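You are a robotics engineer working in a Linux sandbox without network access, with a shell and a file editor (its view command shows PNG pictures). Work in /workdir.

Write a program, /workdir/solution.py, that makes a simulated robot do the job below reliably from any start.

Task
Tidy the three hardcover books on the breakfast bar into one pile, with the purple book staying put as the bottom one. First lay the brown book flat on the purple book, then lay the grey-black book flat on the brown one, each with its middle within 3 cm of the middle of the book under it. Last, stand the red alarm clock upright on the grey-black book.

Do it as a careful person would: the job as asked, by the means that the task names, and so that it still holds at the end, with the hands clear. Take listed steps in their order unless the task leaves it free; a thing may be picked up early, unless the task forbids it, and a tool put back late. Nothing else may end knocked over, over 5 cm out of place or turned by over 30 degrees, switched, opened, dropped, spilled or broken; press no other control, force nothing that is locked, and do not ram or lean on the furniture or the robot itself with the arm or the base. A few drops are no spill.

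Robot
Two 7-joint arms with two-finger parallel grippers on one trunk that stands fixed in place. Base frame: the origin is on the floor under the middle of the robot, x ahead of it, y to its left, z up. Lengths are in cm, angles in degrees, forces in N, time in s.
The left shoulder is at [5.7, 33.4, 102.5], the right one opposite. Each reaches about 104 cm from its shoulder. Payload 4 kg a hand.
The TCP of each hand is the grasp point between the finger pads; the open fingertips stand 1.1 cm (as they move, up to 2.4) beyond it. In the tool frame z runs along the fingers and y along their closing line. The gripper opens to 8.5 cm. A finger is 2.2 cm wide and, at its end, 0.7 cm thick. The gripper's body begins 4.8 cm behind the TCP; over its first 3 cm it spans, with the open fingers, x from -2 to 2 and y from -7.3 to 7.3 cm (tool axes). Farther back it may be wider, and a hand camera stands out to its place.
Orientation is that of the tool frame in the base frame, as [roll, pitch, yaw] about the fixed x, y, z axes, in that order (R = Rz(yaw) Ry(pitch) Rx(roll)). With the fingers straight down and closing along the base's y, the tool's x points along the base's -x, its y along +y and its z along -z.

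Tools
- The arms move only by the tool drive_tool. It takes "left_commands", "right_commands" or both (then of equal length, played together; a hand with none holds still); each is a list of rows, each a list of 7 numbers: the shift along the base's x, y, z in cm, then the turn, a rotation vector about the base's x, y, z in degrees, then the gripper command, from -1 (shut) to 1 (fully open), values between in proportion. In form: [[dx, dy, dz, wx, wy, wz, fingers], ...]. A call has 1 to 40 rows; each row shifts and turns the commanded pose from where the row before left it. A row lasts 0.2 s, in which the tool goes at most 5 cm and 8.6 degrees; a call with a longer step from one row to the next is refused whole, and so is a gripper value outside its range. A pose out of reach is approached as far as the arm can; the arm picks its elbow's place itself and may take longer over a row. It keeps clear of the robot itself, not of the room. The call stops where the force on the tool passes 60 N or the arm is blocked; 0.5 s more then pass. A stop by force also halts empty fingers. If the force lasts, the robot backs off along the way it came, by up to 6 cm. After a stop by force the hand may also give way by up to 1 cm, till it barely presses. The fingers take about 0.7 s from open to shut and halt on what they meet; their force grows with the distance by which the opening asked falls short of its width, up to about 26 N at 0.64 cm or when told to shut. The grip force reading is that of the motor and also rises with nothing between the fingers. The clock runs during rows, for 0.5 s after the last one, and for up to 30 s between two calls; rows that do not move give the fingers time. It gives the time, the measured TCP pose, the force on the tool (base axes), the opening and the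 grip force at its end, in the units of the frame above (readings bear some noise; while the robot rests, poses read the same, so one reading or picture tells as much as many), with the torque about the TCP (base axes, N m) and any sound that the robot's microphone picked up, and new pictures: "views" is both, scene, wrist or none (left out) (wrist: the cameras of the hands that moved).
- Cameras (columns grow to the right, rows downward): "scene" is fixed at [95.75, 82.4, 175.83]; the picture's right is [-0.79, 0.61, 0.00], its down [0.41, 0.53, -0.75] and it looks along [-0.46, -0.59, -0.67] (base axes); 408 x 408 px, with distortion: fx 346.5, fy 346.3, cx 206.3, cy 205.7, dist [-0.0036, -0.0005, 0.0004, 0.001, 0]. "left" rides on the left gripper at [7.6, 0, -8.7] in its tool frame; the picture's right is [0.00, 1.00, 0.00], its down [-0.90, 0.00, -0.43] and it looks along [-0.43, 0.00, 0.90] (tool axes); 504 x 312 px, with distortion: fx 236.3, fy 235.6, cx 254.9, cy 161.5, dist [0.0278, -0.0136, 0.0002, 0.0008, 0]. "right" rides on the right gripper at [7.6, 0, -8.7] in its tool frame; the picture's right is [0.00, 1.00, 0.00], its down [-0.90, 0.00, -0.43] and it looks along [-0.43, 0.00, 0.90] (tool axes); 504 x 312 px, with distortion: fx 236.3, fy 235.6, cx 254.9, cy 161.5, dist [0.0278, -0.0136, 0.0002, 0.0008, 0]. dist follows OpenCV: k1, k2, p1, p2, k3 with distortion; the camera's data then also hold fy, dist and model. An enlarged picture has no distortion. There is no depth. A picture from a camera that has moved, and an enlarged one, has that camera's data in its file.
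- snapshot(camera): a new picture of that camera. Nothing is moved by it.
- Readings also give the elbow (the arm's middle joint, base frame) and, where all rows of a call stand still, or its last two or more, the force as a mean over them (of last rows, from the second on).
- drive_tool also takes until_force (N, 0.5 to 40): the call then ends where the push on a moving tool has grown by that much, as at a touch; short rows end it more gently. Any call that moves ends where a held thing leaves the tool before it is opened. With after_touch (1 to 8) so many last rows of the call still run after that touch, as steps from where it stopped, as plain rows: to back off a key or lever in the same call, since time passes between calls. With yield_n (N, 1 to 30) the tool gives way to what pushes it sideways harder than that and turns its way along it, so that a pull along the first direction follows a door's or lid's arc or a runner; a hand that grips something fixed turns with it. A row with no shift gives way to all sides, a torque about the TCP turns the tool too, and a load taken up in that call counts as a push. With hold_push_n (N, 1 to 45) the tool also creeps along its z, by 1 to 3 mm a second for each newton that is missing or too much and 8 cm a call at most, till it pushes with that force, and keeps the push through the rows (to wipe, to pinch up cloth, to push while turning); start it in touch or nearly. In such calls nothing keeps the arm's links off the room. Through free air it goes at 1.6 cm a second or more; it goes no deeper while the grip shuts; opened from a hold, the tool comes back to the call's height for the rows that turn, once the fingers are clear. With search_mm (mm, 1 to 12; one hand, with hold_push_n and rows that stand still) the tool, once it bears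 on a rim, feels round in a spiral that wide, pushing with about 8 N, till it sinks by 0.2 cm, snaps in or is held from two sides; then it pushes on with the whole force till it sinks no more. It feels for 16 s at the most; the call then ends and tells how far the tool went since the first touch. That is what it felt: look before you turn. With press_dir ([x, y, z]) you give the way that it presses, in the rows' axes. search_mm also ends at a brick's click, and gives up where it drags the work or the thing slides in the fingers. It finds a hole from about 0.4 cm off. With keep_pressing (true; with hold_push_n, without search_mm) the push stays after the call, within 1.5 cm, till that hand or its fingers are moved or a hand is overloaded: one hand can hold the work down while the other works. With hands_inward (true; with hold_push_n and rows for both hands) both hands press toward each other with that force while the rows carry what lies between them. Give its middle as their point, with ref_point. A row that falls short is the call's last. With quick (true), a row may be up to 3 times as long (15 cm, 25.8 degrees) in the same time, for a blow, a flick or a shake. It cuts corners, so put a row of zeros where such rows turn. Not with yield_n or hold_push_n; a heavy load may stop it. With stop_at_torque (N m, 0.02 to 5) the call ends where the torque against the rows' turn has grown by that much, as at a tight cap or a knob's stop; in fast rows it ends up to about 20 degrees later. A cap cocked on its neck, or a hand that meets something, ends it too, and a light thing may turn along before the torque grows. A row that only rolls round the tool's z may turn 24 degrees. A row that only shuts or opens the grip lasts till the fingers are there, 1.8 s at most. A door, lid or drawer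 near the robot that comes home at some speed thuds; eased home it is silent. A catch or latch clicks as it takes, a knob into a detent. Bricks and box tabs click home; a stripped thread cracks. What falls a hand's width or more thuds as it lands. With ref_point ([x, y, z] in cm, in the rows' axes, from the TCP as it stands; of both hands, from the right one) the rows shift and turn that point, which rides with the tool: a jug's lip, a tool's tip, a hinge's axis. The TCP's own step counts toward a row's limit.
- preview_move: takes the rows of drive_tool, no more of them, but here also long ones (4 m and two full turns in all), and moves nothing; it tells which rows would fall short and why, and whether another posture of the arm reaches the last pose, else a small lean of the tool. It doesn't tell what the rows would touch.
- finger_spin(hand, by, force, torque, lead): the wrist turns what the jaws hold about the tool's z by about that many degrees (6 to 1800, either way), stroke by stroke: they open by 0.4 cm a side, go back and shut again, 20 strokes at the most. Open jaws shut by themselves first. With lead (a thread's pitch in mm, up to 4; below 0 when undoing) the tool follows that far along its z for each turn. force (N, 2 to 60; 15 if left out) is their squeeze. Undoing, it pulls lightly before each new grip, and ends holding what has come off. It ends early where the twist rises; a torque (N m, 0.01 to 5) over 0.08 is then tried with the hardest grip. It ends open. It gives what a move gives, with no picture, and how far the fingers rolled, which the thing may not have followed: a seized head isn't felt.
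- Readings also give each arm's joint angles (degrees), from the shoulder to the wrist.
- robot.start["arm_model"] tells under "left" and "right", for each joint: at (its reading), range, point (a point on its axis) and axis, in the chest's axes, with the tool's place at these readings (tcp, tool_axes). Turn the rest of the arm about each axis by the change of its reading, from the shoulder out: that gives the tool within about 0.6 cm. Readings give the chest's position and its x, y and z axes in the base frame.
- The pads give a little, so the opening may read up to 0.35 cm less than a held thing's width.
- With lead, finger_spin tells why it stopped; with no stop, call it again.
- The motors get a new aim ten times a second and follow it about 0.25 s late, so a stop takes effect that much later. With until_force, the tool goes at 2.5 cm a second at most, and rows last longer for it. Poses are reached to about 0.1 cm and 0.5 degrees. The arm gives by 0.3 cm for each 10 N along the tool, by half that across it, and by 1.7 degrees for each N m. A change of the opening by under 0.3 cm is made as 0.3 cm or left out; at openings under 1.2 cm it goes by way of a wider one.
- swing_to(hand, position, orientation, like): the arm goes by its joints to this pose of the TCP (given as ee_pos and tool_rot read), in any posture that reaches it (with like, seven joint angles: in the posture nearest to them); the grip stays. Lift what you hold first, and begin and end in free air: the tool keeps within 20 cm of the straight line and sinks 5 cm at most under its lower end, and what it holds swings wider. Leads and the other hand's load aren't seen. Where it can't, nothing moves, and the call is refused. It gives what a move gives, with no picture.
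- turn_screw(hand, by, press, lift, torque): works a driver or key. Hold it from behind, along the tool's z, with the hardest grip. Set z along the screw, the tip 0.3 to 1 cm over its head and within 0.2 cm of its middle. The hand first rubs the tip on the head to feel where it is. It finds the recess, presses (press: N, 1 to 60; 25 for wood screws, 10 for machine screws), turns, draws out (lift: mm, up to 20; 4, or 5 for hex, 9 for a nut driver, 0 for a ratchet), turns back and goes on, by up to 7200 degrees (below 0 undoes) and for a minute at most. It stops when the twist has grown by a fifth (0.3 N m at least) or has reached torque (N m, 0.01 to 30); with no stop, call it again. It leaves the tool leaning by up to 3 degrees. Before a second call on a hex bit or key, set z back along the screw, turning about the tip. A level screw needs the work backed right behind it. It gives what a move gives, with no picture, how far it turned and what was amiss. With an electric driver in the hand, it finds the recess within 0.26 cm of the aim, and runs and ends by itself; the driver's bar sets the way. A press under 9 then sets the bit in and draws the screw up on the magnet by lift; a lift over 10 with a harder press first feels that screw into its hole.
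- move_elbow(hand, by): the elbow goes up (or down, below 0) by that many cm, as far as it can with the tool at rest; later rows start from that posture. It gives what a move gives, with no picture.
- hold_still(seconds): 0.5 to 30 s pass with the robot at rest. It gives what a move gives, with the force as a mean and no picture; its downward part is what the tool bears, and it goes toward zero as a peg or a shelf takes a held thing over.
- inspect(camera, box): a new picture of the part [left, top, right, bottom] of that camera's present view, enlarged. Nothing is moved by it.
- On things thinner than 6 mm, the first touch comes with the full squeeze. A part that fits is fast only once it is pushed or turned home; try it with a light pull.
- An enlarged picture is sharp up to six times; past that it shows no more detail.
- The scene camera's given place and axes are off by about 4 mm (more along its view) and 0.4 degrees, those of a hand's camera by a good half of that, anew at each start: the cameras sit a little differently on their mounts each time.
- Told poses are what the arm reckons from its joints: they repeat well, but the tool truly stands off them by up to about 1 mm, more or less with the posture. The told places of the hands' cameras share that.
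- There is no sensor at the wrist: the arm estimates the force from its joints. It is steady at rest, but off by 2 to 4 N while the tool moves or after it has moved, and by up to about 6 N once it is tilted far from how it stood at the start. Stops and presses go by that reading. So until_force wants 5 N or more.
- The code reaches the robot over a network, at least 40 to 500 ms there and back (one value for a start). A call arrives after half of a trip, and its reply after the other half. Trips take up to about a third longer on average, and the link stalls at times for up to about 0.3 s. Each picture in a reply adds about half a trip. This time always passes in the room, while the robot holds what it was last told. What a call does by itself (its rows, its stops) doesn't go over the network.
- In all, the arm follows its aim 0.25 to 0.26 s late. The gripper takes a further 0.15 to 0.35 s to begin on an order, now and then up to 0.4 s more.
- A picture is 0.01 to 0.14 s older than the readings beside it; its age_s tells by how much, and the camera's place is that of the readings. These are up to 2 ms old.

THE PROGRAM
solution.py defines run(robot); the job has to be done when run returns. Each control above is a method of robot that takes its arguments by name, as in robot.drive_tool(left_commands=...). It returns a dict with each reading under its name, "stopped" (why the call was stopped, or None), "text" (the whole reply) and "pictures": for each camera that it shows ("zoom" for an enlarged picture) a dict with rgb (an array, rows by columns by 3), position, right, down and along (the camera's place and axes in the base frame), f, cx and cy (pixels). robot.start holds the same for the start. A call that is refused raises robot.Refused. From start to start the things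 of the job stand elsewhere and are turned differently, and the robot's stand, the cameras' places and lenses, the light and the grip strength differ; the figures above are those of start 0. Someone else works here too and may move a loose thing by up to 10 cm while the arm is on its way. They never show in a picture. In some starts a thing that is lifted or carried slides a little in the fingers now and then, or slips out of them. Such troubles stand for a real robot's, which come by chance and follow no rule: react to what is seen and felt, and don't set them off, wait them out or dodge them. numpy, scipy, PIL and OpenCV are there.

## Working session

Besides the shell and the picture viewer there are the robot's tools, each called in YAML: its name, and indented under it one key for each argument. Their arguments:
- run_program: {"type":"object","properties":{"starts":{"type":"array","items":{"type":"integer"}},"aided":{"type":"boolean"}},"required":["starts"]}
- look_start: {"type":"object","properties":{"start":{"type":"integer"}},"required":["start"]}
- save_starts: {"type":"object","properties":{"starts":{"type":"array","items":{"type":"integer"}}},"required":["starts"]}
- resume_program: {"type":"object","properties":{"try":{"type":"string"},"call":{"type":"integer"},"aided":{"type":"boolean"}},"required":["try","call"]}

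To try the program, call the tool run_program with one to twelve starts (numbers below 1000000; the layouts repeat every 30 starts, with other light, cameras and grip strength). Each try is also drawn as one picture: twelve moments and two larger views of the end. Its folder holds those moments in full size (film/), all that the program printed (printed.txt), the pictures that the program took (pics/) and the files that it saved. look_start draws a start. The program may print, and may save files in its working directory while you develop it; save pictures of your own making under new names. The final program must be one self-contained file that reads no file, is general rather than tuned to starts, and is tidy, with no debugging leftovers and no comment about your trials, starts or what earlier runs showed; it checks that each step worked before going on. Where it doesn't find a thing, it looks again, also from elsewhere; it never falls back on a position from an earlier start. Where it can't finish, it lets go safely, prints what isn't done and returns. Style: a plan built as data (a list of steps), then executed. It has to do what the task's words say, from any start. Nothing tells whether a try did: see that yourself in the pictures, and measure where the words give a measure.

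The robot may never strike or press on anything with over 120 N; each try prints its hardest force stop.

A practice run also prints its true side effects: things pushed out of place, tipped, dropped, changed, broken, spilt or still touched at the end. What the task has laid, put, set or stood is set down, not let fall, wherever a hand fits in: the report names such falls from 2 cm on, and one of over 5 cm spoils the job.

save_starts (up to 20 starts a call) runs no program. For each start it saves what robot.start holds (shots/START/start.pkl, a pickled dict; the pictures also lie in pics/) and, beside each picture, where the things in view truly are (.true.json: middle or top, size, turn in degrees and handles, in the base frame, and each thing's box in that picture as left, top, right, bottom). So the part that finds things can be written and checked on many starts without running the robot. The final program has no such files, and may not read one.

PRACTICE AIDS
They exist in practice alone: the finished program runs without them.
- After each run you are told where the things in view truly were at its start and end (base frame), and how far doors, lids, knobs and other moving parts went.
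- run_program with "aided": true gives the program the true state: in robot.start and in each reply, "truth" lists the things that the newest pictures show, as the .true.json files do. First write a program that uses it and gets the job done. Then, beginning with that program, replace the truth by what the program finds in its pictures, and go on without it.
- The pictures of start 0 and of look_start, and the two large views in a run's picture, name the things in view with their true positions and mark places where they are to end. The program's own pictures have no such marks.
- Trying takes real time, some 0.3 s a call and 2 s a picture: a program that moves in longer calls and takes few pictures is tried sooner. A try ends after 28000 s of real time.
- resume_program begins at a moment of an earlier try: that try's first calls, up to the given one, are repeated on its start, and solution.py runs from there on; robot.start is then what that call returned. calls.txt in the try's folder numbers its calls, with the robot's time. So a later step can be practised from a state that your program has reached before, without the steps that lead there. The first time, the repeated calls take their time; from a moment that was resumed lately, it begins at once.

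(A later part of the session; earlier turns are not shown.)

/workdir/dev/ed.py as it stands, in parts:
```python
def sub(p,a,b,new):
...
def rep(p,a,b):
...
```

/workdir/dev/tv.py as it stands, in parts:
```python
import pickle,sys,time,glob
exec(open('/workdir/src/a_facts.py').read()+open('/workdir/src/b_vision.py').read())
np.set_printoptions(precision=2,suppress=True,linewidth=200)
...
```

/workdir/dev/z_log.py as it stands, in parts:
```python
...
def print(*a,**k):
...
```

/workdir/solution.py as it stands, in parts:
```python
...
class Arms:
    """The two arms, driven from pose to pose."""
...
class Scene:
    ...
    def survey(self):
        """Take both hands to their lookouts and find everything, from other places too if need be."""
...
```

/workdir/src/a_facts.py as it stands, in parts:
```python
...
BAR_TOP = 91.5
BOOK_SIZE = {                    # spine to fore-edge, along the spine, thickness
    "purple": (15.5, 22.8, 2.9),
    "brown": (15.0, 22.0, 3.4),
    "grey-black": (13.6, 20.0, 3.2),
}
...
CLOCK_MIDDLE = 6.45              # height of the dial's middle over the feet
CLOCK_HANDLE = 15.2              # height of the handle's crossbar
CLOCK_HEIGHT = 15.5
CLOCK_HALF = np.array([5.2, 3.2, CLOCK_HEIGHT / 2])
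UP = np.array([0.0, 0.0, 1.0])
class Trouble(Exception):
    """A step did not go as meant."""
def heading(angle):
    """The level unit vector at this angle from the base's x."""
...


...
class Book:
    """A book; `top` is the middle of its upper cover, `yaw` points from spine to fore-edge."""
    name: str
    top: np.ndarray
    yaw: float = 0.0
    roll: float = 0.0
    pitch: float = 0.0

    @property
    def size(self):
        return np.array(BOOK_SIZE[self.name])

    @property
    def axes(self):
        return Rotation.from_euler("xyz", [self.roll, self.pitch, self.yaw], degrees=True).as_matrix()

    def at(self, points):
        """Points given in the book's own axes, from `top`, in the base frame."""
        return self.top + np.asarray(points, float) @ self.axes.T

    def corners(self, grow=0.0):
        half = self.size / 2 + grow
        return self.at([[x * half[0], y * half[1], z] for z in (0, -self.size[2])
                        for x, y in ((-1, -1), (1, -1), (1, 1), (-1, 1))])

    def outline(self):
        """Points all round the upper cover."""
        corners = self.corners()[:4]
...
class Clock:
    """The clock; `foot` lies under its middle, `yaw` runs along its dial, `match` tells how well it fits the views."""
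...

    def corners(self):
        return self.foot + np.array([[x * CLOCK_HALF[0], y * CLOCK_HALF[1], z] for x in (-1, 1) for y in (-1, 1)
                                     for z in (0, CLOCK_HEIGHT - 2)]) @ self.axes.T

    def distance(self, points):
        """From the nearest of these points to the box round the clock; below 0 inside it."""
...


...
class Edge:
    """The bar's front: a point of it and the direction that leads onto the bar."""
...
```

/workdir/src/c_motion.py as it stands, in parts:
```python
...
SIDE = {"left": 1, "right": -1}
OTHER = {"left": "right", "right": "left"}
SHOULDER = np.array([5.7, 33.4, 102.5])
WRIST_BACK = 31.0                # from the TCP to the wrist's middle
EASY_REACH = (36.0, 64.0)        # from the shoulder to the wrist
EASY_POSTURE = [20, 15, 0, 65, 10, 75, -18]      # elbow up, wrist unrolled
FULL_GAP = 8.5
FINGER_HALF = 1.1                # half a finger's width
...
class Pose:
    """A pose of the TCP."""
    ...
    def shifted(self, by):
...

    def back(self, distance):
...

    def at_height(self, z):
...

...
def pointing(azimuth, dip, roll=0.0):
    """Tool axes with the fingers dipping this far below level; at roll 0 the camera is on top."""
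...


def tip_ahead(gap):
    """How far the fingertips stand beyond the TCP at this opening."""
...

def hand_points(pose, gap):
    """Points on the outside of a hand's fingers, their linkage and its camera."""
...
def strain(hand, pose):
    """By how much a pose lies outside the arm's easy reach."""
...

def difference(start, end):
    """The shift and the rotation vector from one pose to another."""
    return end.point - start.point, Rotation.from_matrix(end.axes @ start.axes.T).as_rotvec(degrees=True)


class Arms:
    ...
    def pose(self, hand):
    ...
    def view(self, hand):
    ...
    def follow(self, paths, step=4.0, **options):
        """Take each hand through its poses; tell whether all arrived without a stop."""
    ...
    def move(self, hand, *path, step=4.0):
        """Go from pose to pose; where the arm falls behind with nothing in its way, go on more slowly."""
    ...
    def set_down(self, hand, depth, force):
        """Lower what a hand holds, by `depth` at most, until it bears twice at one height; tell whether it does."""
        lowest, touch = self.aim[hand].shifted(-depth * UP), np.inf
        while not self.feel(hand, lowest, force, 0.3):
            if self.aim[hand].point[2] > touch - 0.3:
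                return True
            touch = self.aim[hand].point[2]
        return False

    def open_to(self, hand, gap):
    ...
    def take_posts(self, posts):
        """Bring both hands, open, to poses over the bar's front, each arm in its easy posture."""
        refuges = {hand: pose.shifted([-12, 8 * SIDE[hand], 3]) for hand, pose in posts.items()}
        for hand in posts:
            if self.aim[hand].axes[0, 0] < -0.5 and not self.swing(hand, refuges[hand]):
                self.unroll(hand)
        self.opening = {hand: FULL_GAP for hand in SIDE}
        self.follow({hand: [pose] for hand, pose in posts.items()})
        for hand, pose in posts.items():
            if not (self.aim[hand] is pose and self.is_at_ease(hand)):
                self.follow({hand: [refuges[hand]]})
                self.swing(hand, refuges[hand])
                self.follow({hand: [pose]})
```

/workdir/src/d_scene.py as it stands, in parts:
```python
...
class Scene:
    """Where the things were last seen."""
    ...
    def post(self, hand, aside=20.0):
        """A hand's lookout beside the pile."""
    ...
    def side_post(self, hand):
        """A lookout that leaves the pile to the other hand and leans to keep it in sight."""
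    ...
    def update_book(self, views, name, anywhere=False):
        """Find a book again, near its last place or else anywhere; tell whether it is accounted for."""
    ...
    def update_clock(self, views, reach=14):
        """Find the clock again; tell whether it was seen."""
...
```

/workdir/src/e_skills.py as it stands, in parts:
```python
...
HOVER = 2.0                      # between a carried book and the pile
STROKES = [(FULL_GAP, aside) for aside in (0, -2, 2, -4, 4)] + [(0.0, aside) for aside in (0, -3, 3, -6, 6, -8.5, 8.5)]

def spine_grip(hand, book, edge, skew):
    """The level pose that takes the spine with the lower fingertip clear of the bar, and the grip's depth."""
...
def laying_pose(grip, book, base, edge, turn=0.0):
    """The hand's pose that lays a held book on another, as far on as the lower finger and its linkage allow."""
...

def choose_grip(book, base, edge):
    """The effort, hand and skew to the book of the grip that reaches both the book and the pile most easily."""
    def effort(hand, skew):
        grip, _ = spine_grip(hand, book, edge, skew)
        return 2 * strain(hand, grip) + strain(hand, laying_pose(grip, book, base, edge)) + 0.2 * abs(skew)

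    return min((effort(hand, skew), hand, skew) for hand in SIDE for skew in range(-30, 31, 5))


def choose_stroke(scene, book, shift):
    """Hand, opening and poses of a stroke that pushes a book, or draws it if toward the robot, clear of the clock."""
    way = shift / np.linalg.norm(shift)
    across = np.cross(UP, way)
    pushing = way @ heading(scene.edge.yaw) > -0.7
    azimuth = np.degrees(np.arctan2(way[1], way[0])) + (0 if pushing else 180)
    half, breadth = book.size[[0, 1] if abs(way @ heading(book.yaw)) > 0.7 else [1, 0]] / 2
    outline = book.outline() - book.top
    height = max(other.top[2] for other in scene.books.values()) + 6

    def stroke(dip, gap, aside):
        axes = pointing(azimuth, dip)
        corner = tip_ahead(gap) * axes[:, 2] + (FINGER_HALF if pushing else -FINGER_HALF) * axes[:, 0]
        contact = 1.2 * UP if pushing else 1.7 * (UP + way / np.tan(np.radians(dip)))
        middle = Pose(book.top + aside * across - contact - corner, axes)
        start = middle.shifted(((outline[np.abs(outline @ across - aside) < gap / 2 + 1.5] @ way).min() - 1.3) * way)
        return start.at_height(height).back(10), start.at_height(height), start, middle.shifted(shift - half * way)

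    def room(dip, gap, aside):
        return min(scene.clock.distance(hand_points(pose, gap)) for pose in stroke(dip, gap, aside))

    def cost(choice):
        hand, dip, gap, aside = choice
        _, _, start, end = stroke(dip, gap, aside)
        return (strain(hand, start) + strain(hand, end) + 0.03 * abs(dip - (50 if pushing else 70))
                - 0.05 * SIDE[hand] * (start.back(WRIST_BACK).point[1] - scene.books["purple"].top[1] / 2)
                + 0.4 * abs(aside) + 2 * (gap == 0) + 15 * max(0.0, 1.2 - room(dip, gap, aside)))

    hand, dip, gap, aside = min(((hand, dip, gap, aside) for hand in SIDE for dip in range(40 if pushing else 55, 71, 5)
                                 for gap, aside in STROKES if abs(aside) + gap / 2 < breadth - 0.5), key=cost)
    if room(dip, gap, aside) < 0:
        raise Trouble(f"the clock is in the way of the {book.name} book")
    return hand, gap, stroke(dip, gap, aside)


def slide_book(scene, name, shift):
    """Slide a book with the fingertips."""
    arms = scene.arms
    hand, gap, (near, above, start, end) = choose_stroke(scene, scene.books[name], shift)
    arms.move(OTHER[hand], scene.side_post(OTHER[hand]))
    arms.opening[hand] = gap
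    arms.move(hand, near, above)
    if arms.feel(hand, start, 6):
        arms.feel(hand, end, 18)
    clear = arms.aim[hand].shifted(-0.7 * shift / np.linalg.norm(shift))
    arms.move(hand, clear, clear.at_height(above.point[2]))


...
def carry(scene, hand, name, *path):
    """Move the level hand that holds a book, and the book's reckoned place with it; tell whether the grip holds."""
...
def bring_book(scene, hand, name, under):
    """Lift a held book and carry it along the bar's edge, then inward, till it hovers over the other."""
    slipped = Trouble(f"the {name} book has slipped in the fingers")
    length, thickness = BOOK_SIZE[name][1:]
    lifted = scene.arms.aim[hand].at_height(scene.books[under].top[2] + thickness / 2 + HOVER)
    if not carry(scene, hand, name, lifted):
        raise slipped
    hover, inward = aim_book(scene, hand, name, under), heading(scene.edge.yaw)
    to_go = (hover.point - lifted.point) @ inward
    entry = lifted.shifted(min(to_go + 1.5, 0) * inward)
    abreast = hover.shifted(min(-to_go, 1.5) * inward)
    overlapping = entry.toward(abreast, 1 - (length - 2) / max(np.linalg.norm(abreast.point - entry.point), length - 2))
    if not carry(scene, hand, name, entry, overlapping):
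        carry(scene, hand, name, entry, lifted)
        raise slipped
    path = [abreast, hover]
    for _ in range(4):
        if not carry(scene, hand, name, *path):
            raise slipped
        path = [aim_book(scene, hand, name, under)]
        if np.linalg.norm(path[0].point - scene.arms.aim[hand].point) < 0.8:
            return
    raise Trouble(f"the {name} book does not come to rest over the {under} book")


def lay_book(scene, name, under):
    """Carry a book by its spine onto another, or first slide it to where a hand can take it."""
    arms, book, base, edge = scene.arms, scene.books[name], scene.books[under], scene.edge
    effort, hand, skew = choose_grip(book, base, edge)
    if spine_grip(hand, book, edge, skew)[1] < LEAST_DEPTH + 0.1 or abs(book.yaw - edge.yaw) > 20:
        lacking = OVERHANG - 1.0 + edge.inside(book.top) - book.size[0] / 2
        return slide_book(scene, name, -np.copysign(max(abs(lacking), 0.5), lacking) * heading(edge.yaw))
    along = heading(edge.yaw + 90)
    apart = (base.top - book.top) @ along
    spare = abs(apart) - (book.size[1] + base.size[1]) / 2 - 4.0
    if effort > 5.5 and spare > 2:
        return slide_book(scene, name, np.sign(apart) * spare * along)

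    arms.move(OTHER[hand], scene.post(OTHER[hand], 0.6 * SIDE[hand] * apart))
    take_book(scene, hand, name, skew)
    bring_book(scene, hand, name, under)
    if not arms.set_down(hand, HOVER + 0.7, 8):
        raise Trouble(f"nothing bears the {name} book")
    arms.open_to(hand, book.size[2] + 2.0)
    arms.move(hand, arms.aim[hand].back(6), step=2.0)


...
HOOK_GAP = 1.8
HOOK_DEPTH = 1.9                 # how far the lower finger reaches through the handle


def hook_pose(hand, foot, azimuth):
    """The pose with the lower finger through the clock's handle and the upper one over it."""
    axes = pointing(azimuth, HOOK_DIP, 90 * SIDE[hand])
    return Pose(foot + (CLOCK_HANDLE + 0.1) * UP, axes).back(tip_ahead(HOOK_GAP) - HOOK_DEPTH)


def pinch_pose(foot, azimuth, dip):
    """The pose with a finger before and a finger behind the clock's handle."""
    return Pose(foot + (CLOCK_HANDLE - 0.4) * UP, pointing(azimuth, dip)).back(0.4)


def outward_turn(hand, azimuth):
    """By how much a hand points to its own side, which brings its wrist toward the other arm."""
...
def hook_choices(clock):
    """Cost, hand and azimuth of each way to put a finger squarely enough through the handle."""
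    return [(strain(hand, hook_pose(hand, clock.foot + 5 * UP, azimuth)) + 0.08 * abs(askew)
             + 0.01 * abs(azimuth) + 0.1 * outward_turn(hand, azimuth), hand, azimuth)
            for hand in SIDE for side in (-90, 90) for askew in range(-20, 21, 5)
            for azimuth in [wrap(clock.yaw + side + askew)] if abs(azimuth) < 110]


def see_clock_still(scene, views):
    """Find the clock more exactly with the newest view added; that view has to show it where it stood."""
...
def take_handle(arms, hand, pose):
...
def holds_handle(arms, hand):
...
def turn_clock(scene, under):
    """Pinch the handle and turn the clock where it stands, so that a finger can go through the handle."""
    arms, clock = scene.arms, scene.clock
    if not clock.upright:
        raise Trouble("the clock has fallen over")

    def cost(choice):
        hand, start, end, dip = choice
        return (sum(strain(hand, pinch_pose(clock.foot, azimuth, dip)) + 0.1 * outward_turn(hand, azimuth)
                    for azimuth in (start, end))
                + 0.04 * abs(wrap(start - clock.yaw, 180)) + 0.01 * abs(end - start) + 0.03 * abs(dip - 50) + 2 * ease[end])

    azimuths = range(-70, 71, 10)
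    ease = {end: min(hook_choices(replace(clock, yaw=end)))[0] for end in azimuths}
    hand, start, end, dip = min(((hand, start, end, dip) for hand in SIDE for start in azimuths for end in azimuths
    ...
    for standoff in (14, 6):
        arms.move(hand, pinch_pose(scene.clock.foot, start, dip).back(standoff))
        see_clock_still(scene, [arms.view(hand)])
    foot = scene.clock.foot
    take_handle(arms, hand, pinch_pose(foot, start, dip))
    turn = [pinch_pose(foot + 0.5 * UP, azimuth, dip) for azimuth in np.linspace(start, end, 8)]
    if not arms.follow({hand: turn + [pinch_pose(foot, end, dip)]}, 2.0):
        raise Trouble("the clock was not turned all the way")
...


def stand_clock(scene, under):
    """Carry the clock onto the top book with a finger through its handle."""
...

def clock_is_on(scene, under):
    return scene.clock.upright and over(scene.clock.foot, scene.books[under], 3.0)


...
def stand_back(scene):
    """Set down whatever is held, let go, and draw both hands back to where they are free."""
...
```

```bash
cd /workdir; cat dev/ed.py; cp -r src dev/src_v023; cat > /tmp/e1.py <<'E'
exec(open('dev/ed.py').read())
def S(f,a,b):
    p='src/'+f; t=open(p).read(); assert t.count(a)==1,(f,a,t.count(a)); open(p,'w').write(t.replace(a,b))
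S('a_facts.py','''CLOCK_HEIGHT = 15.5
''','''CLOCK_LEAN = 4.0                 # at rest it leans so far toward its dial
CLOCK_HEIGHT = 15.5
''')
S('a_facts.py','''    def corners(self):
        return self.foot + np''','''    @property
    def lean(self):
        """How far the clock's lean takes it sideways for each cm of height."""
        return np.sin(np.radians(CLOCK_LEAN)) * heading(self.yaw - 90)

    @property
    def handle(self):
        """The middle of the handle's crossbar."""
        return self.foot + CLOCK_HANDLE * UP + (CLOCK_HANDLE - CLOCK_MIDDLE) * self.lean

    def corners(self):
        return self.foot + np''')
S('c_motion.py','''EASY_POSTURE =''','''LIFTING_REACH = 72.0             # from the shoulder to the hand's middle; farther out a book is too heavy
EASY_POSTURE =''')
S('c_motion.py','''def difference(start''','''def overreach(hand, pose):
    """By how much a hand is too far out to lift a book."""
    return max(0.0, np.linalg.norm((pose.back(WRIST_BACK / 2).point - SHOULDER * [1, SIDE[hand], 1])[:2]) - LIFTING_REACH)


def difference(start''')
S('c_motion.py','''            touch = self.aim[hand].point[2]
        return False
''','''            touch = self.aim[hand].point[2]
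        return self.pose(hand).point[2] > touch - 0.3
''')
S('c_motion.py','''        for hand in posts:
            if self.aim[hand].axes''','''        for hand in posts:
            self.aim[hand] = self.pose(hand)
            if self.aim[hand].axes''')

S('e_skills.py','''def choose_grip(book, base, edge):
    """The effort, hand and skew to the book of the grip that reaches both the book and the pile most easily."""
    def effort(hand, skew):
        grip, _ = spine_grip(hand, book, edge, skew)
        return 2 * strain(hand, grip) + strain(hand, laying_pose(grip, book, base, edge)) + 0.2 * abs(skew)
''','''def way_to_pile(book, base, edge):
    """The shift along the bar's edge that brings a book next to the pile without touching it."""
    along = heading(edge.yaw + 90)
    along *= np.sign((base.top - book.top) @ along)
    return max(0.0, (base.corners() @ along).min() - (book.corners() @ along).max() - 1.5) * along


def lifting_pose(hand, grip, book, base, edge):
    """Where a gripped book is lifted: where it lies or, if it is too heavy there, up to 4 cm nearer to the pile."""
    way = way_to_pile(book, base, edge)
    return grip.shifted(way * min(1.0, min(1.4 * overreach(hand, grip), 4.0) / max(np.linalg.norm(way), 0.1)))


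def choose_grip(book, base, edge):
    """The effort, hand and skew to the book of the grip that reaches both the book and the pile most easily."""
    def effort(hand, skew):
        grip, _ = spine_grip(hand, book, edge, skew)
        return (2 * strain(hand, grip) + 2 * overreach(hand, lifting_pose(hand, grip, book, base, edge))
                + strain(hand, laying_pose(grip, book, base, edge)) + 0.2 * abs(skew))
''')
S('e_skills.py','''    lifted = scene.arms.aim[hand].at_height(scene.books[under].top[2] + thickness / 2 + HOVER)
    if not carry(scene, hand, name, lifted):
''','''    grip = scene.arms.aim[hand]
    nearer = lifting_pose(hand, grip, scene.books[name], scene.books[under], scene.edge)
    lifted = nearer.at_height(scene.books[under].top[2] + thickness / 2 + HOVER)
    dragged = [grip.shifted(0.8 * UP), nearer.shifted(1.5 * UP)] if overreach(hand, grip) else []
    if not carry(scene, hand, name, *dragged, lifted):
''')
S('e_skills.py','''    along = heading(edge.yaw + 90)
    apart = (base.top - book.top) @ along
    spare = abs(apart) - (book.size[1] + base.size[1]) / 2 - 4.0
    if effort > 5.5 and spare > 2:
        return slide_book(scene, name, np.sign(apart) * spare * along)

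    arms.move(OTHER[hand], scene.post(OTHER[hand], 0.6 * SIDE[hand] * apart))
''','''    way = way_to_pile(book, base, edge)
    if effort > 6.0 and np.linalg.norm(way) > 4:
        return slide_book(scene, name, way * (1 - 1.0 / np.linalg.norm(way)))

    arms.move(OTHER[hand], scene.post(OTHER[hand], 0.6 * SIDE[hand] * (base.top - book.top)[1]))
''')
# clock
S('e_skills.py','''HOOK_DEPTH = 1.9 ''','''HOOK_DEPTH = 1.7 ''')
S('e_skills.py','''def hook_pose(hand, foot, azimuth):''','''def hook_pose(hand, handle, azimuth):''')
S('e_skills.py','''Pose(foot + (CLOCK_HANDLE + 0.1) * UP, axes)''','''Pose(handle + 0.1 * UP, axes)''')
S('e_skills.py','''def pinch_pose(foot, azimuth, dip):''','''def pinch_pose(handle, azimuth, dip):''')
S('e_skills.py','''Pose(foot + (CLOCK_HANDLE - 0.4) * UP, pointing''','''Pose(handle - 0.4 * UP, pointing''')
S('e_skills.py','''hook_pose(hand, clock.foot + 5 * UP, azimuth)''','''hook_pose(hand, clock.handle + 5 * UP, azimuth)''')
S('e_skills.py','''pinch_pose(clock.foot, azimuth, dip)) + 0.1''','''pinch_pose(clock.handle, azimuth, dip)) + 0.1''')
S('e_skills.py','''pinch_pose(scene.clock.foot, start, dip).back''','''pinch_pose(scene.clock.handle, start, dip).back''')
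S('e_skills.py','''    foot = scene.clock.foot
    take_handle(arms, hand, pinch_pose(foot, start, dip))
    turn = [pinch_pose(foot + 0.5 * UP, azimuth, dip) for azimuth in np.linspace(start, end, 8)]
    if not arms.follow({hand: turn + [pinch_pose(foot, end, dip)]}, 2.0):''','''    handle = scene.clock.handle
    take_handle(arms, hand, pinch_pose(handle, start, dip))
    turn = [pinch_pose(handle + 0.5 * UP, azimuth, dip) for azimuth in np.linspace(start, end, 8)]
    if not arms.follow({hand: turn + [pinch_pose(handle, end, dip)]}, 2.0):''')
t=open('src/e_skills.py').read()
a=t.index('def stand_clock'); b=t.index('def clock_is_on')
t=t[:a]+'''def hook_clock(scene, hand, azimuth):
    """Come up to the clock, looking again on the way, put a finger through its handle and shut the hand."""
    arms = scene.arms
    arms.move(hand, pinch_pose(scene.clock.handle, azimuth, 40).back(14))
    views = [arms.view(hand)]
    see_clock_still(scene, views)
    _, _, azimuth = min(choice for choice in hook_choices(scene.clock) if choice[1] == hand)
    arms.opening[hand] = HOOK_GAP
    for standoff in (12, 4):
        arms.move(hand, hook_pose(hand, scene.clock.handle, azimuth).back(standoff))
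        views.append(arms.view(hand))
        see_clock_still(scene, views)
    hook = hook_pose(hand, scene.clock.handle, azimuth)
    arms.move(hand, hook.back(3.5))
    take_handle(arms, hand, hook)


def unhook_clock(scene, hand):
    """Open the hand and draw it out of the handle; if the clock comes along, put it back and try a flatter way."""
    arms, rest, stood = scene.arms, scene.arms.aim[hand], scene.clock
    arms.open_to(hand, HOOK_GAP)
    for flatter in (0.0, 0.9, 1.6):
        arms.move(hand, rest.back(4.5).shifted(-flatter * UP), step=0.7)
        if scene.update_clock([arms.view(hand)]) and np.linalg.norm(scene.clock.foot - stood.foot) < 2.2:
            return
        scene.clock = stood
        arms.move(hand, rest, step=0.7)
    raise Trouble("the clock does not come off the finger")


def stand_clock(scene, under):
    """Carry the clock onto the top book with a finger through its handle."""
    arms = scene.arms
    _, hand, azimuth = min(hook_choices(scene.clock))
    arms.move(OTHER[hand], scene.side_post(OTHER[hand]))
    hook_clock(scene, hand, azimuth)

    scene.update_book([arms.view(OTHER[hand])], under)
    hook, goal = arms.aim[hand], scene.books[under].top
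    turned = min(range(-70, 71, 5), key=lambda end: strain(hand, hook_pose(hand, goal + CLOCK_HANDLE * UP, end))
                 + 0.1 * outward_turn(hand, end) + 0.02 * abs(end - hook.azimuth))
    stood = Clock(goal, scene.clock.yaw + turned - hook.azimuth)
    rocking = CLOCK_HANDLE * stood.lean - 0.15 * UP       # it hangs plumb, and takes up its lean once it bears
    above = hook_pose(hand, stood.handle - rocking + 1.3 * UP, turned)
    lifted = hook.at_height(above.point[2])
    arms.move(hand, lifted, above, step=1.5)
    if not holds_handle(arms, hand):
        raise Trouble("the clock has slipped from the fingers")
    if not arms.set_down(hand, 2.4, 5):
        arms.move(hand, above, lifted, step=1.5)
        raise Trouble(f"the {under} book is not under the clock")
    arms.move(hand, arms.aim[hand].shifted(rocking), step=0.4)
    scene.clock = stood
    unhook_clock(scene, hand)


'''+t[b:]
open('src/e_skills.py','w').write(t)
E
python3 /tmp/e1.py; cat dev/sim1.py
```

```text
def sub(p,a,b,new):
    p='/workdir/'+p; s=open(p).read(); i=s.index(a); j=s.index(b,i) if b else len(s)
    open(p,'w').write(s[:i]+new+s[j:])
def rep(p,a,b):
    p='/workdir/'+p; s=open(p).read(); assert s.count(a)==1,(s.count(a),a); open(p,'w').write(s.replace(a,b))
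import sys,collections
exec(''.join(open(f'/workdir/src/{f}.py').read() for f in ('a_facts','b_vision','c_motion','d_scene','e_skills')))
np.set_printoptions(precision=1,suppress=True,linewidth=200)
rng=np.random.default_rng(0); C=collections.Counter(); EFF=[]
for it in range(300):
    px=rng.choice([61.5,66.5,71.5]); py=rng.choice([-2.4,2.6,7.6]); sc=Scene(None)
    sc.edge=Edge(np.array([px-5.2,0,BAR_TOP]),0.0)
    sc.books={n:Book(n,np.array([px+d[0],py+d[1],BAR_TOP+BOOK_SIZE[n][2]])) for n,d in (('purple',(0,0)),('brown',(.3,26.9)),('grey-black',(-.5,-29.6)))}
    sc.clock=Clock(np.array([px+rng.uniform(13,19),py+rng.uniform(-25,22),BAR_TOP]),rng.uniform(0,360))
    n=rng.choice(['brown','grey-black']); b=sc.books[n]
    for _ in range(100):
        nb=replace(b,top=b.top+rng.uniform(3,10)*heading(rng.uniform(-100,100)),yaw=rng.uniform(-15,15))
        if sc.clock.distance(nb.outline())>0.3 and not any(over(q,sc.books['purple'],-0.5) for q in nb.outline()): break
    sc.books[n]=nb; base=sc.books['purple']
    if n=='grey-black': sc.books['brown']=base=Book('brown',base.top+3.4*UP)
    hand,skew,eff=choose_grip(nb,base,sc.edge)
    if spine_grip(hand,nb,sc.edge,skew)[1]<LEAST_DEPTH+0.1:
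        lacking=OVERHANG-1+sc.edge.inside(nb.top)-nb.size[0]/2
        try:
            hand,gap,P=choose_stroke(sc,nb,-lacking*heading(0))
            room=min(sc.clock.distance(hand_points(p,gap)) for p in P)
            C[(gap,round(abs(P[2].point[1]-nb.top[1])),room<0.8)]+=1
            st=strain(hand,P[2]); dip=-np.degrees(np.arcsin(P[2].axes[2,2]))
            if st>7: print('strain',round(st,1),hand,round(dip),P[2].point)
        except Trouble as t: C['blocked']+=1; print(nb.top-sc.clock.foot)
print(sorted(C.items(),key=str))
for n in('brown','grey-black'):
  for px in(61.5,66.5,71.5):
    s=''
    for y in (30,34.5,37,40,44) if n=='brown' else (-28,-32,-36,-39,-42):
        base=Book('purple',np.array([px,7.6 if n=='brown' else -2.4,94.4 if n=='brown' else 97.8]))
        b=Book(n,np.array([px-1,y,BAR_TOP+BOOK_SIZE[n][2]]))
        h,sk,e=choose_grip(b,base,Edge(np.array([px-5.2,0,BAR_TOP]),0.0)); s+=f' y{y}:{h[0]}{sk:+d}/{e:.1f}'
    print(n[:5],px,s)
```

```bash
cd /workdir; cat > /tmp/e2.py <<'E'
exec(open('dev/ed.py').read())
sub('src/e_skills.py','def choose_stroke','def slide_book','''def choose_stroke(scene, book, shift):
    """Hand, opening and poses of the easiest stroke that pushes a book or draws it, clear of the clock."""
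    way = shift / np.linalg.norm(shift)
    across = np.cross(UP, way)
    half, breadth = book.size[[0, 1] if abs(way @ heading(book.yaw)) > 0.7 else [1, 0]] / 2
    outline = book.outline() - book.top
    height = max(other.top[2] for other in scene.books.values()) + 6

    def stroke(sense, dip, gap, aside):
        axes = pointing(np.degrees(np.arctan2(sense * way[1], sense * way[0])), dip)
        corner = tip_ahead(gap) * axes[:, 2] + sense * FINGER_HALF * axes[:, 0]
        contact = 1.2 * UP if sense == PUSH else 1.7 * (UP + way / np.tan(np.radians(dip)))
        middle = Pose(book.top + aside * across - contact - corner, axes)
        start = middle.shifted(((outline[np.abs(outline @ across - aside) < gap / 2 + 1.5] @ way).min() - 1.3) * way)
        return start.at_height(height).back(10), start.at_height(height), start, middle.shifted(shift - half * way)

    def room(*manner):
        return min(scene.clock.distance(hand_points(pose, manner[2])) for pose in stroke(*manner))

    def cost(choice):
        hand, (sense, dip, gap, aside) = choice
        _, _, start, end = stroke(sense, dip, gap, aside)
        return (strain(hand, start) + strain(hand, end) + 0.03 * abs(dip - (50 if sense == PUSH else 70)) + (sense == DRAW)
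                - 0.05 * SIDE[hand] * (start.back(WRIST_BACK).point[1] - scene.books["purple"].top[1] / 2)
                + 0.4 * abs(aside) + 2 * (gap == 0) + 15 * max(0.0, 1.2 - room(sense, dip, gap, aside)))

    manners = [(sense, dip, gap, aside) for sense in (PUSH, DRAW) if sense * way @ heading(scene.edge.yaw) > -0.5
               for dip in range(40 if sense == PUSH else 55, 71, 5)
               for gap, aside in STROKES if abs(aside) + gap / 2 < breadth - 0.5]
    hand, manner = min(((hand, manner) for hand in SIDE for manner in manners), key=cost)
    if room(*manner) < 0:
        raise Trouble(f"the clock is in the way of the {book.name} book")
    return hand, manner[2], stroke(*manner)


''')
rep('src/e_skills.py','STROKES = [','PUSH, DRAW = 1, -1\nSTROKES = [')
E
python3 /tmp/e2.py; cat > dev/sim1.py <<'E'
import sys,collections
exec(''.join(open(f'/workdir/src/{f}.py').read() for f in ('a_facts','b_vision','c_motion','d_scene','e_skills')))
np.set_printoptions(precision=1,suppress=True,linewidth=200)
for n in('brown','grey-black'):
  for px in(61.5,66.5,71.5):
    s=''
    for y in (30,34.5,37,40,44) if n=='brown' else (-28,-32,-36,-39,-42):
        base=Book('purple',np.array([px,7.6 if n=='brown' else -2.4,94.4 if n=='brown' else 97.8]))
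        b=Book(n,np.array([px,y,BAR_TOP+BOOK_SIZE[n][2]])); E=Edge(np.array([px-5.2,0,BAR_TOP]),0.0)
        e,h,sk=choose_grip(b,base,E); b2=replace(b,top=b.top-[1.7,0,0]); g,_=spine_grip(h,b2,E,sk)
        s+=f' y{y}:{h[0]}{sk:+d}/{e:.1f} o{overreach(h,g):.1f}>{overreach(h,lifting_pose(h,g,b2,base,E)):.1f}'
        w=way_to_pile(b,base,E)
        if e>6 and np.linalg.norm(w)>4:
            sc=Scene(None); sc.edge=E; sc.books={'purple':base,n:b}; sc.clock=Clock(np.array([px+16,0,BAR_TOP]),0)
            hh,gap,P=choose_stroke(sc,b,w*(1-1/np.linalg.norm(w))); s+=f' [{hh[0]} az{P[2].azimuth:.0f} dip{-np.degrees(np.arcsin(P[2].axes[2,2])):.0f} gap{gap} dx{P[2].point[0]-px:.0f} st{strain(hh,P[2]):.1f},{strain(hh,P[3]):.1f}]'
    print(n[:5],px,s)
for px in(61.5,66.5,71.5,76):
  for py in (-2.4,7.6):
    s=''
    for d in(-4,4):
        base=Book('purple',np.array([px,py,94.4])); b=Book('brown',np.array([px,py-d,97.8])); E=Edge(np.array([min(px,71.5)-5.2,0,BAR_TOP]),0.0)
        sc=Scene(None); sc.edge=E; sc.books={'purple':base,'brown':b}; sc.clock=Clock(np.array([px+16,0,BAR_TOP]),0)
        hh,gap,P=choose_stroke(sc,b,np.array([0,d,0.])); s+=f' d{d} [{hh[0]} az{P[2].azimuth:.0f} dip{-np.degrees(np.arcsin(P[2].axes[2,2])):.0f} gap{gap} dx{P[2].point[0]-px:.0f} st{strain(hh,P[2]):.1f},{strain(hh,P[3]):.1f}]'
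    print(px,py,s)
E
python3 dev/sim1.py
```

```text
brown 61.5  y30:r+5/1.0 o0.0>0.0 y34.5:r+15/3.0 o0.0>0.0 y37:r+15/5.3 o1.8>0.0 y40:r+25/8.3 o2.5>0.0 [l az90 dip70 gap8.5 dx0 st0.0,0.0] y44:r+30/15.5 o5.2>1.6 [l az90 dip70 gap8.5 dx0 st0.0,0.0]
brown 66.5  y30:r+10/2.0 o0.0>0.0 y34.5:r+15/3.7 o2.0>0.0 y37:r+20/4.8 o3.2>0.0 y40:r+30/8.2 o4.0>0.6 [l az90 dip60 gap8.5 dx0 st0.0,0.0] y44:l-25/15.7 o0.0>0.0 [l az90 dip55 gap8.5 dx0 st0.0,0.0]
brown 71.5  y30:r+20/4.0 o0.1>0.1 y34.5:r+25/5.5 o2.9>0.5 y37:r+30/7.5 o4.2>1.0 [l az90 dip70 gap0.0 dx-6 st0.2,0.0] y40:l-25/10.8 o0.0>0.0 [l az90 dip65 gap0.0 dx-6 st0.0,0.0] y44:l-20/9.5 o0.0>0.0 [l az90 dip60 gap0.0 dx-6 st0.0,0.0]
grey- 61.5  y-28:l+0/0.7 o0.0>0.0 y-32:l-5/3.9 o0.0>0.0 y-36:l-15/7.8 o0.8>0.0 [r az90 dip65 gap8.5 dx-2 st0.0,0.0] y-39:l-20/11.7 o2.4>0.0 [r az90 dip70 gap8.5 dx-2 st0.5,0.0] y-42:l-30/15.3 o3.2>0.0 [r az-90 dip70 gap8.5 dx0 st0.0,0.0]
grey- 66.5  y-28:l-5/1.0 o0.0>0.0 y-32:l-10/2.7 o0.9>0.0 y-36:l-20/7.6 o2.2>0.0 [r az-90 dip70 gap8.5 dx-2 st0.0,0.0] y-39:l-25/10.4 o3.9>0.4 [r az-90 dip70 gap8.5 dx-2 st0.0,0.0] y-42:r+30/14.5 o0.0>0.0 [r az-90 dip70 gap8.5 dx-2 st0.0,0.0]
grey- 71.5  y-28:l-10/2.0 o0.3>0.0 y-32:l-15/3.0 o2.5>0.0 y-36:l-25/7.2 o4.0>0.8 [r az-90 dip70 gap0.0 dx-6 st0.0,0.2] y-39:r+25/9.0 o0.0>0.0 [r az-90 dip70 gap0.0 dx-6 st0.2,0.2] y-42:r+20/7.4 o0.0>0.0 [r az-90 dip65 gap0.0 dx-6 st0.0,0.2]
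61.5 -2.4  d-4 [l az-90 dip50 gap8.5 dx0 st0.0,0.0] d4 [r az90 dip50 gap8.5 dx0 st0.0,0.0]
61.5 7.6  d-4 [l az-90 dip50 gap8.5 dx0 st0.0,0.0] d4 [r az90 dip50 gap8.5 dx0 st0.0,0.0]
66.5 -2.4  d-4 [l az-90 dip50 gap8.5 dx0 st0.0,0.0] d4 [r az90 dip50 gap8.5 dx0 st0.0,0.0]
66.5 7.6  d-4 [l az-90 dip40 gap8.5 dx0 st0.3,0.0] d4 [r az90 dip50 gap8.5 dx0 st0.0,0.0]
71.5 -2.4  d-4 [l az-90 dip40 gap8.5 dx-2 st1.6,1.3] d4 [r az90 dip50 gap0.0 dx-6 st0.0,0.0]
71.5 7.6  d-4 [l az-90 dip50 gap0.0 dx-6 st0.0,0.0] d4 [r az90 dip40 gap8.5 dx-2 st1.3,1.5]
76 -2.4  d-4 [l az-90 dip40 gap0.0 dx-6 st2.3,2.0] d4 [r az90 dip40 gap0.0 dx-6 st3.0,2.3]
76 7.6  d-4 [l az-90 dip40 gap0.0 dx-6 st4.1,3.0] d4 [r az90 dip40 gap0.0 dx-6 st2.0,2.1]
```

```bash
cd /workdir; cat > /tmp/e2.py <<'E'
exec(open('dev/ed.py').read())
rep('src/e_skills.py','''        return start.at_height(height).back(10), start.at_height(height), start, middle.shifted(shift - half * way)
''','''        above = start.at_height(height)
        return above.back(10).shifted([-8 * abs(way[1]), 0, 0]), above, start, middle.shifted(shift - half * way)
''')
sub('src/e_skills.py','''        _, _, start, end = stroke(sense''','''    manners =''','''        poses = stroke(sense, dip, gap, aside)
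        stretch = max(strain(hand, pose) for pose in poses)
        own_side = SIDE[hand] * (poses[2].back(WRIST_BACK).point[1] - scene.books["purple"].top[1] / 2)
        return (0.3 * stretch + 3 * max(0.0, stretch - 7) - 0.05 * own_side
                + 0.03 * abs(dip - (50 if sense == PUSH else 70)) + (sense == DRAW)
                + 5 * abs(aside) / breadth + 3 * (gap == 0) + 15 * max(0.0, 1.2 - room(sense, dip, gap, aside)))

''')
E
python3 /tmp/e2.py; sed -i 's/st{strain(hh,P\[2\]):.1f},{strain(hh,P\[3\]):.1f}/st{[round(float(strain(hh,p))) for p in P]}/' dev/sim1.py; python3 dev/sim1.py
```

```text
brown 61.5  y30:r+5/1.0 o0.0>0.0 y34.5:r+15/3.0 o0.0>0.0 y37:r+15/5.3 o1.8>0.0 y40:r+25/8.3 o2.5>0.0 [l az90 dip70 gap8.5 dx0 st[0, 0, 0, 0]] y44:r+30/15.5 o5.2>1.6 [l az90 dip70 gap8.5 dx0 st[0, 0, 0, 0]]
brown 66.5  y30:r+10/2.0 o0.0>0.0 y34.5:r+15/3.7 o2.0>0.0 y37:r+20/4.8 o3.2>0.0 y40:r+30/8.2 o4.0>0.6 [l az90 dip70 gap8.5 dx0 st[1, 3, 1, 0]] y44:l-25/15.7 o0.0>0.0 [l az90 dip70 gap8.5 dx0 st[1, 4, 2, 0]]
brown 71.5  y30:r+20/4.0 o0.1>0.1 y34.5:r+25/5.5 o2.9>0.5 y37:r+30/7.5 o4.2>1.0 [l az90 dip60 gap8.5 dx0 st[3, 6, 5, 5]] y40:l-25/10.8 o0.0>0.0 [l az90 dip60 gap8.5 dx0 st[3, 7, 5, 5]] y44:l-20/9.5 o0.0>0.0 [l az90 dip55 gap8.5 dx0 st[2, 6, 4, 4]]
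grey- 61.5  y-28:l+0/0.7 o0.0>0.0 y-32:l-5/3.9 o0.0>0.0 y-36:l-15/7.8 o0.8>0.0 [r az90 dip55 gap8.5 dx0 st[7, 6, 3, 0]] y-39:l-20/11.7 o2.4>0.0 [r az-90 dip70 gap8.5 dx0 st[0, 0, 0, 0]] y-42:l-30/15.3 o3.2>0.0 [r az-90 dip70 gap8.5 dx0 st[0, 0, 0, 0]]
grey- 66.5  y-28:l-5/1.0 o0.0>0.0 y-32:l-10/2.7 o0.9>0.0 y-36:l-20/7.6 o2.2>0.0 [r az-90 dip70 gap8.5 dx0 st[2, 4, 1, 1]] y-39:l-25/10.4 o3.9>0.4 [r az-90 dip70 gap8.5 dx0 st[2, 4, 1, 1]] y-42:r+30/14.5 o0.0>0.0 [r az-90 dip70 gap8.5 dx0 st[3, 5, 1, 1]]
grey- 71.5  y-28:l-10/2.0 o0.3>0.0 y-32:l-15/3.0 o2.5>0.0 y-36:l-25/7.2 o4.0>0.8 [r az-90 dip55 gap8.5 dx0 st[4, 7, 4, 5]] y-39:r+25/9.0 o0.0>0.0 [r az-90 dip55 gap8.5 dx0 st[4, 7, 4, 5]] y-42:r+20/7.4 o0.0>0.0 [r az-90 dip55 gap8.5 dx0 st[4, 7, 4, 5]]
61.5 -2.4  d-4 [l az-90 dip50 gap8.5 dx0 st[0, 0, 0, 0]] d4 [r az90 dip50 gap8.5 dx0 st[0, 0, 0, 0]]
61.5 7.6  d-4 [l az-90 dip50 gap8.5 dx0 st[0, 0, 0, 0]] d4 [r az90 dip50 gap8.5 dx0 st[0, 0, 0, 0]]
66.5 -2.4  d-4 [l az-90 dip40 gap8.5 dx0 st[0, 1, 0, 0]] d4 [r az90 dip40 gap8.5 dx0 st[0, 1, 0, 0]]
66.5 7.6  d-4 [l az-90 dip40 gap8.5 dx0 st[0, 2, 0, 0]] d4 [r az90 dip40 gap8.5 dx0 st[0, 0, 0, 0]]
71.5 -2.4  d-4 [l az-90 dip40 gap8.5 dx0 st[1, 5, 3, 3]] d4 [r az90 dip40 gap8.5 dx0 st[3, 6, 4, 3]]
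71.5 7.6  d-4 [l az-90 dip40 gap8.5 dx0 st[4, 7, 5, 4]] d4 [r az90 dip40 gap8.5 dx0 st[1, 5, 3, 3]]
76 -2.4  d-4 [l az-90 dip40 gap8.5 dx-2 st[4, 8, 6, 6]] d4 [r az90 dip40 gap8.5 dx-2 st[5, 8, 6, 6]]
76 7.6  d-4 [l az-90 dip40 gap0.0 dx-6 st[3, 6, 4, 3]] d4 [r az90 dip40 gap8.5 dx-2 st[3, 8, 6, 6]]
```

```bash
cd /workdir; cat > /tmp/e2.py <<'E'
exec(open('dev/ed.py').read())
rep('src/e_skills.py','- 0.05 * own_side','- 0.05 * min(own_side, 30)')
sub('src/e_skills.py','def choose_grip','def choose_stroke','''def choose_grip(hand, book, base, edge):
    """The effort and the skew to the book of the grip that reaches both the book and the pile most easily."""
    def effort(skew):
        grip, _ = spine_grip(hand, book, edge, skew)
        return (2 * strain(hand, grip) + 2 * overreach(hand, lifting_pose(hand, grip, book, base, edge))
                + strain(hand, laying_pose(grip, book, base, edge)) + 0.2 * abs(skew))

    return min((effort(skew), skew) for skew in range(-30, 31, 5))


''')
rep('src/e_skills.py','''    effort, hand, skew = choose_grip(book, base, edge)
''','''    hand = "right" if book.top[1] > base.top[1] else "left"      # the nearer arm has no room for a level hand
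    effort, skew = choose_grip(hand, book, base, edge)
''')
E
python3 /tmp/e2.py; sed -i "s/e,h,sk=choose_grip(b,base,E)/h='right' if n=='brown' else 'left'; e,sk=choose_grip(h,b,base,E)/" dev/sim1.py; python3 dev/sim1.py | head -6
cat > dev/x4.py <<'E'
def _run(robot):
    arms=Arms(robot); sc=Scene(arms)
    sc.books={'purple':Book('purple',np.array([66.5,7.6,94.4])),'brown':Book('brown',np.array([66.5,7.6,97.8])),'grey-black':Book('grey-black',np.array([66.44,7.55,101.]))}
    sc.clock=Clock(np.array([65.6,8.6,101.]),-139)
    arms.opening['left']=0
    unhook_clock(sc,'left')
    arms.move('left',arms.aim['left'].back(5)); arms.view('left')
E
cat src/*.py dev/z_log.py dev/x4.py > solution.py
```

```text
brown 61.5  y30:r+5/1.0 o0.0>0.0 y34.5:r+15/3.0 o0.0>0.0 y37:r+15/5.3 o1.8>0.0 y40:r+25/8.3 o2.5>0.0 [l az90 dip70 gap8.5 dx0 st[0, 0, 0, 0]] y44:r+30/15.5 o5.2>1.6 [l az90 dip70 gap8.5 dx0 st[0, 0, 0, 0]]
brown 66.5  y30:r+10/2.0 o0.0>0.0 y34.5:r+15/3.7 o2.0>0.0 y37:r+20/4.8 o3.2>0.0 y40:r+30/8.2 o4.0>0.6 [l az90 dip55 gap8.5 dx0 st[0, 1, 0, 0]] y44:r+30/20.8 o7.5>4.0 [l az90 dip55 gap8.5 dx0 st[0, 2, 0, 0]]
brown 71.5  y30:r+20/4.0 o0.1>0.1 y34.5:r+25/5.5 o2.9>0.5 y37:r+30/7.5 o4.2>1.0 [l az90 dip60 gap8.5 dx0 st[3, 6, 5, 5]] y40:r+30/15.2 o6.7>3.4 [l az90 dip55 gap8.5 dx0 st[2, 6, 4, 4]] y44:r+30/28.8 o10.1>6.7 [l az90 dip55 gap8.5 dx0 st[2, 6, 4, 4]]
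grey- 61.5  y-28:l+0/0.7 o0.0>0.0 y-32:l-5/3.9 o0.0>0.0 y-36:l-15/7.8 o0.8>0.0 [r az-90 dip70 gap8.5 dx0 st[0, 0, 0, 0]] y-39:l-20/11.7 o2.4>0.0 [r az-90 dip70 gap8.5 dx0 st[0, 0, 0, 0]] y-42:l-30/15.3 o3.2>0.0 [r az-90 dip70 gap8.5 dx0 st[0, 0, 0, 0]]
grey- 66.5  y-28:l-5/1.0 o0.0>0.0 y-32:l-10/2.7 o0.9>0.0 y-36:l-20/7.6 o2.2>0.0 [r az-90 dip55 gap8.5 dx0 st[0, 2, 0, 1]] y-39:l-25/10.4 o3.9>0.4 [r az-90 dip55 gap8.5 dx0 st[0, 2, 0, 1]] y-42:l-30/17.4 o5.6>2.2 [r az-90 dip55 gap8.5 dx0 st[0, 2, 0, 1]]
grey- 71.5  y-28:l-10/2.0 o0.3>0.0 y-32:l-15/3.0 o2.5>0.0 y-36:l-25/7.2 o4.0>0.8 [r az-90 dip55 gap8.5 dx0 st[4, 7, 4, 5]] y-39:l-30/13.1 o5.8>2.5 [r az-90 dip55 gap8.5 dx0 st[4, 7, 4, 5]] y-42:l-30/23.2 o8.2>4.9 [r az-90 dip55 gap8.5 dx0 st[4, 7, 4, 5]]
```

resume_program:
  try: "023_start18"
  call: 105
  aided: true

```text
start 18: the program ran to its end; ended at 183 s after 11 calls; force stops 0; side effects: none; picture: runs/025_start18/film.png
truly, at the start (base frame, cm): book middle [66.8, 34.5, 93.2], turned -46.0 degrees; book middle [66.5, 7.6, 93.0], turned 0.0 degrees; book middle [66.0, -22.0, 93.1], turned 0.0 degrees; alarm clock middle [81.4, 16.8, 99.1], turned -137.0 degrees
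truly, at the end (base frame, cm): book middle [66.5, 7.6, 96.1], turned -2.0 degrees; book middle [66.5, 7.6, 93.0], turned -1.0 degrees; book middle [66.4, 7.1, 99.4], turned -6.0 degrees; alarm clock middle [64.5, 9.8, 108.6], turned -141.0 degrees; broccoli stalk middle [94.0, 22.0, 93.9], turned -90.0 degrees; apple core middle [94.0, 27.4, 94.4], turned -90.0 degrees; scrap dish middle [94.0, 30.0, 93.0], turned -90.0 degrees; measuring jug middle [99.0, 2.7, 98.5], turned -90.0 degrees
```

```bash
cd /workdir; cat runs/025_start18/log.txt | cut -c1-250; python3 dev/pk.py 025_start18 3 6 9 2>&1 | tail -2; cat dev/pk.py
```

```text
1 t=171.5 unhook_clock>open_to left n=4 p=[66.16, 7.84, 116.2] r=[-108.2, 0.0, -140.1] F=[1.7, 4.3, 3.6] gap=1.8 q=[-42, 44, -78, 99, -1, 5, 136] 
2 t=173.5 unhook_clock>move left n=7 p=[63.36, 11.19, 117.62] r=[-108.1, 0.0, -140.1] F=[1.7, 3.6, -1.5] gap=1.84 q=[-51, 43, -85, 103, -1, 8, 136] 
3 snap left ['unhook_clock', 'view'] TRUTH brown=[66.5, 7.6, 96.1] yaw2.0 tilt90 z[94.4, 97.8] purple=[66.5, 7.6, 93.0] yaw1.0 tilt90 z[91.5, 94.4] grey-black=[66.4, 7.1, 99.4] yaw2.0 tilt90 z[97.8, 101.0] clock=[62.0, 12.8, 109.7] yaw-140.0 tilt4 z[
      clock True [ 63.4   11.86 101.  ] [-143.99    0.87    1.  ] err (array([ 1.4 , -0.94, -1.  ]), -4)
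4 t=175.8 unhook_clock>move left n=7 p=[66.13, 7.92, 116.35] r=[-108.2, 0.1, -140.1] F=[1.3, 2.8, 3.1] gap=1.77 q=[-42, 44, -79, 99, 0, 5, 135] 
5 t=177.7 unhook_clock>move left n=7 p=[63.39, 11.16, 116.59] r=[-108.1, 0.0, -140.2] F=[1.2, 2.1, 0.4] gap=1.84 q=[-51, 44, -85, 104, 1, 6, 136] 
6 snap left ['unhook_clock', 'view'] TRUTH clock=[62.1, 12.7, 108.8] yaw-140.0 tilt2 z[101.0, 116.6]
      clock True [ 62.66  12.28 101.  ] [-140.11    0.9     1.  ] err (array([ 0.56, -0.42, -0.1 ]), 0)
7 t=180.0 unhook_clock>move left n=7 p=[66.08, 7.91, 116.35] r=[-108.4, 0.0, -140.1] F=[-0.6, 3.5, 4.2] gap=1.77 q=[-42, 43, -79, 99, 1, 6, 134] 
8 t=182.0 unhook_clock>move left n=7 p=[63.39, 11.18, 116.02] r=[-108.2, 0.0, -140.1] F=[2.7, 2.3, 1.5] gap=1.8 q=[-50, 44, -84, 105, 2, 6, 135] 
9 snap left ['unhook_clock', 'view'] TRUTH clock=[64.5, 9.8, 108.6] yaw-141.0 tilt4 z[100.7, 116.4]
      clock True [ 64.91   9.35 101.  ] [-141.48    0.7     1.  ] err (array([ 0.41, -0.45,  0.1 ]), 0)
10 t=183.2 move left n=2 p=[60.29, 14.77, 117.54] r=[-108.2, 0.0, -140.1] F=[1.2, 2.1, 2.5] gap=1.8 q=[-60, 44, -92, 108, 3, 10, 134] 
11 snap left ['view'] 
"""pk.py RUN n1 n2 ... -> /tmp/m.png montage of the pictures by call number"""
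import sys,pickle,numpy as np,cv2
P=pickle.load(open(f'/workdir/runs/{sys.argv[1]}/pics.pkl','rb'))
want=[int(a) for a in sys.argv[2:]]
ims=[]
for n,cam,p,t,r in P:
    if n in want:
        im=p['rgb'][:,:,::-1].copy(); cv2.putText(im,f'{n} {cam}',(4,16),0,0.55,(0,255,255),2); ims.append(im)
c=min(3,len(ims))
while len(ims)%c: ims.append(ims[0]*0)
cv2.imwrite('/tmp/m.png',np.vstack([np.hstack(ims[i:i+c]) for i in range(0,len(ims),c)]))
```

```bash
cd /workdir; sed -i 's/for flatter in (0.0, 0.9, 1.6)/for flatter in (0.3, 1.6, 2.2)/' src/e_skills.py
cat > dev/x4.py <<'E'
_full=_run
def _run(robot):
    arms=Arms(robot); sc=Scene(arms)
    sc.survey()
    for n,d in (('brown',3.0),('grey-black',6.0),('brown',-7.0),('grey-black',-9.0)):
        try:
            s=np.sign(sc.books['purple'].top[1]-sc.books[n].top[1])
            print('X',n,d); slide_book(sc,n,np.array([0,s*d,0.]))
        except Trouble as t: print('Trouble',t)
        stand_back(sc); sc.survey()
    robot.start={**robot.start,**arms.reading}
    _full(robot)
E
cat src/*.py dev/z_log.py dev/x4.py > solution.py
```

```text
(no output)
```

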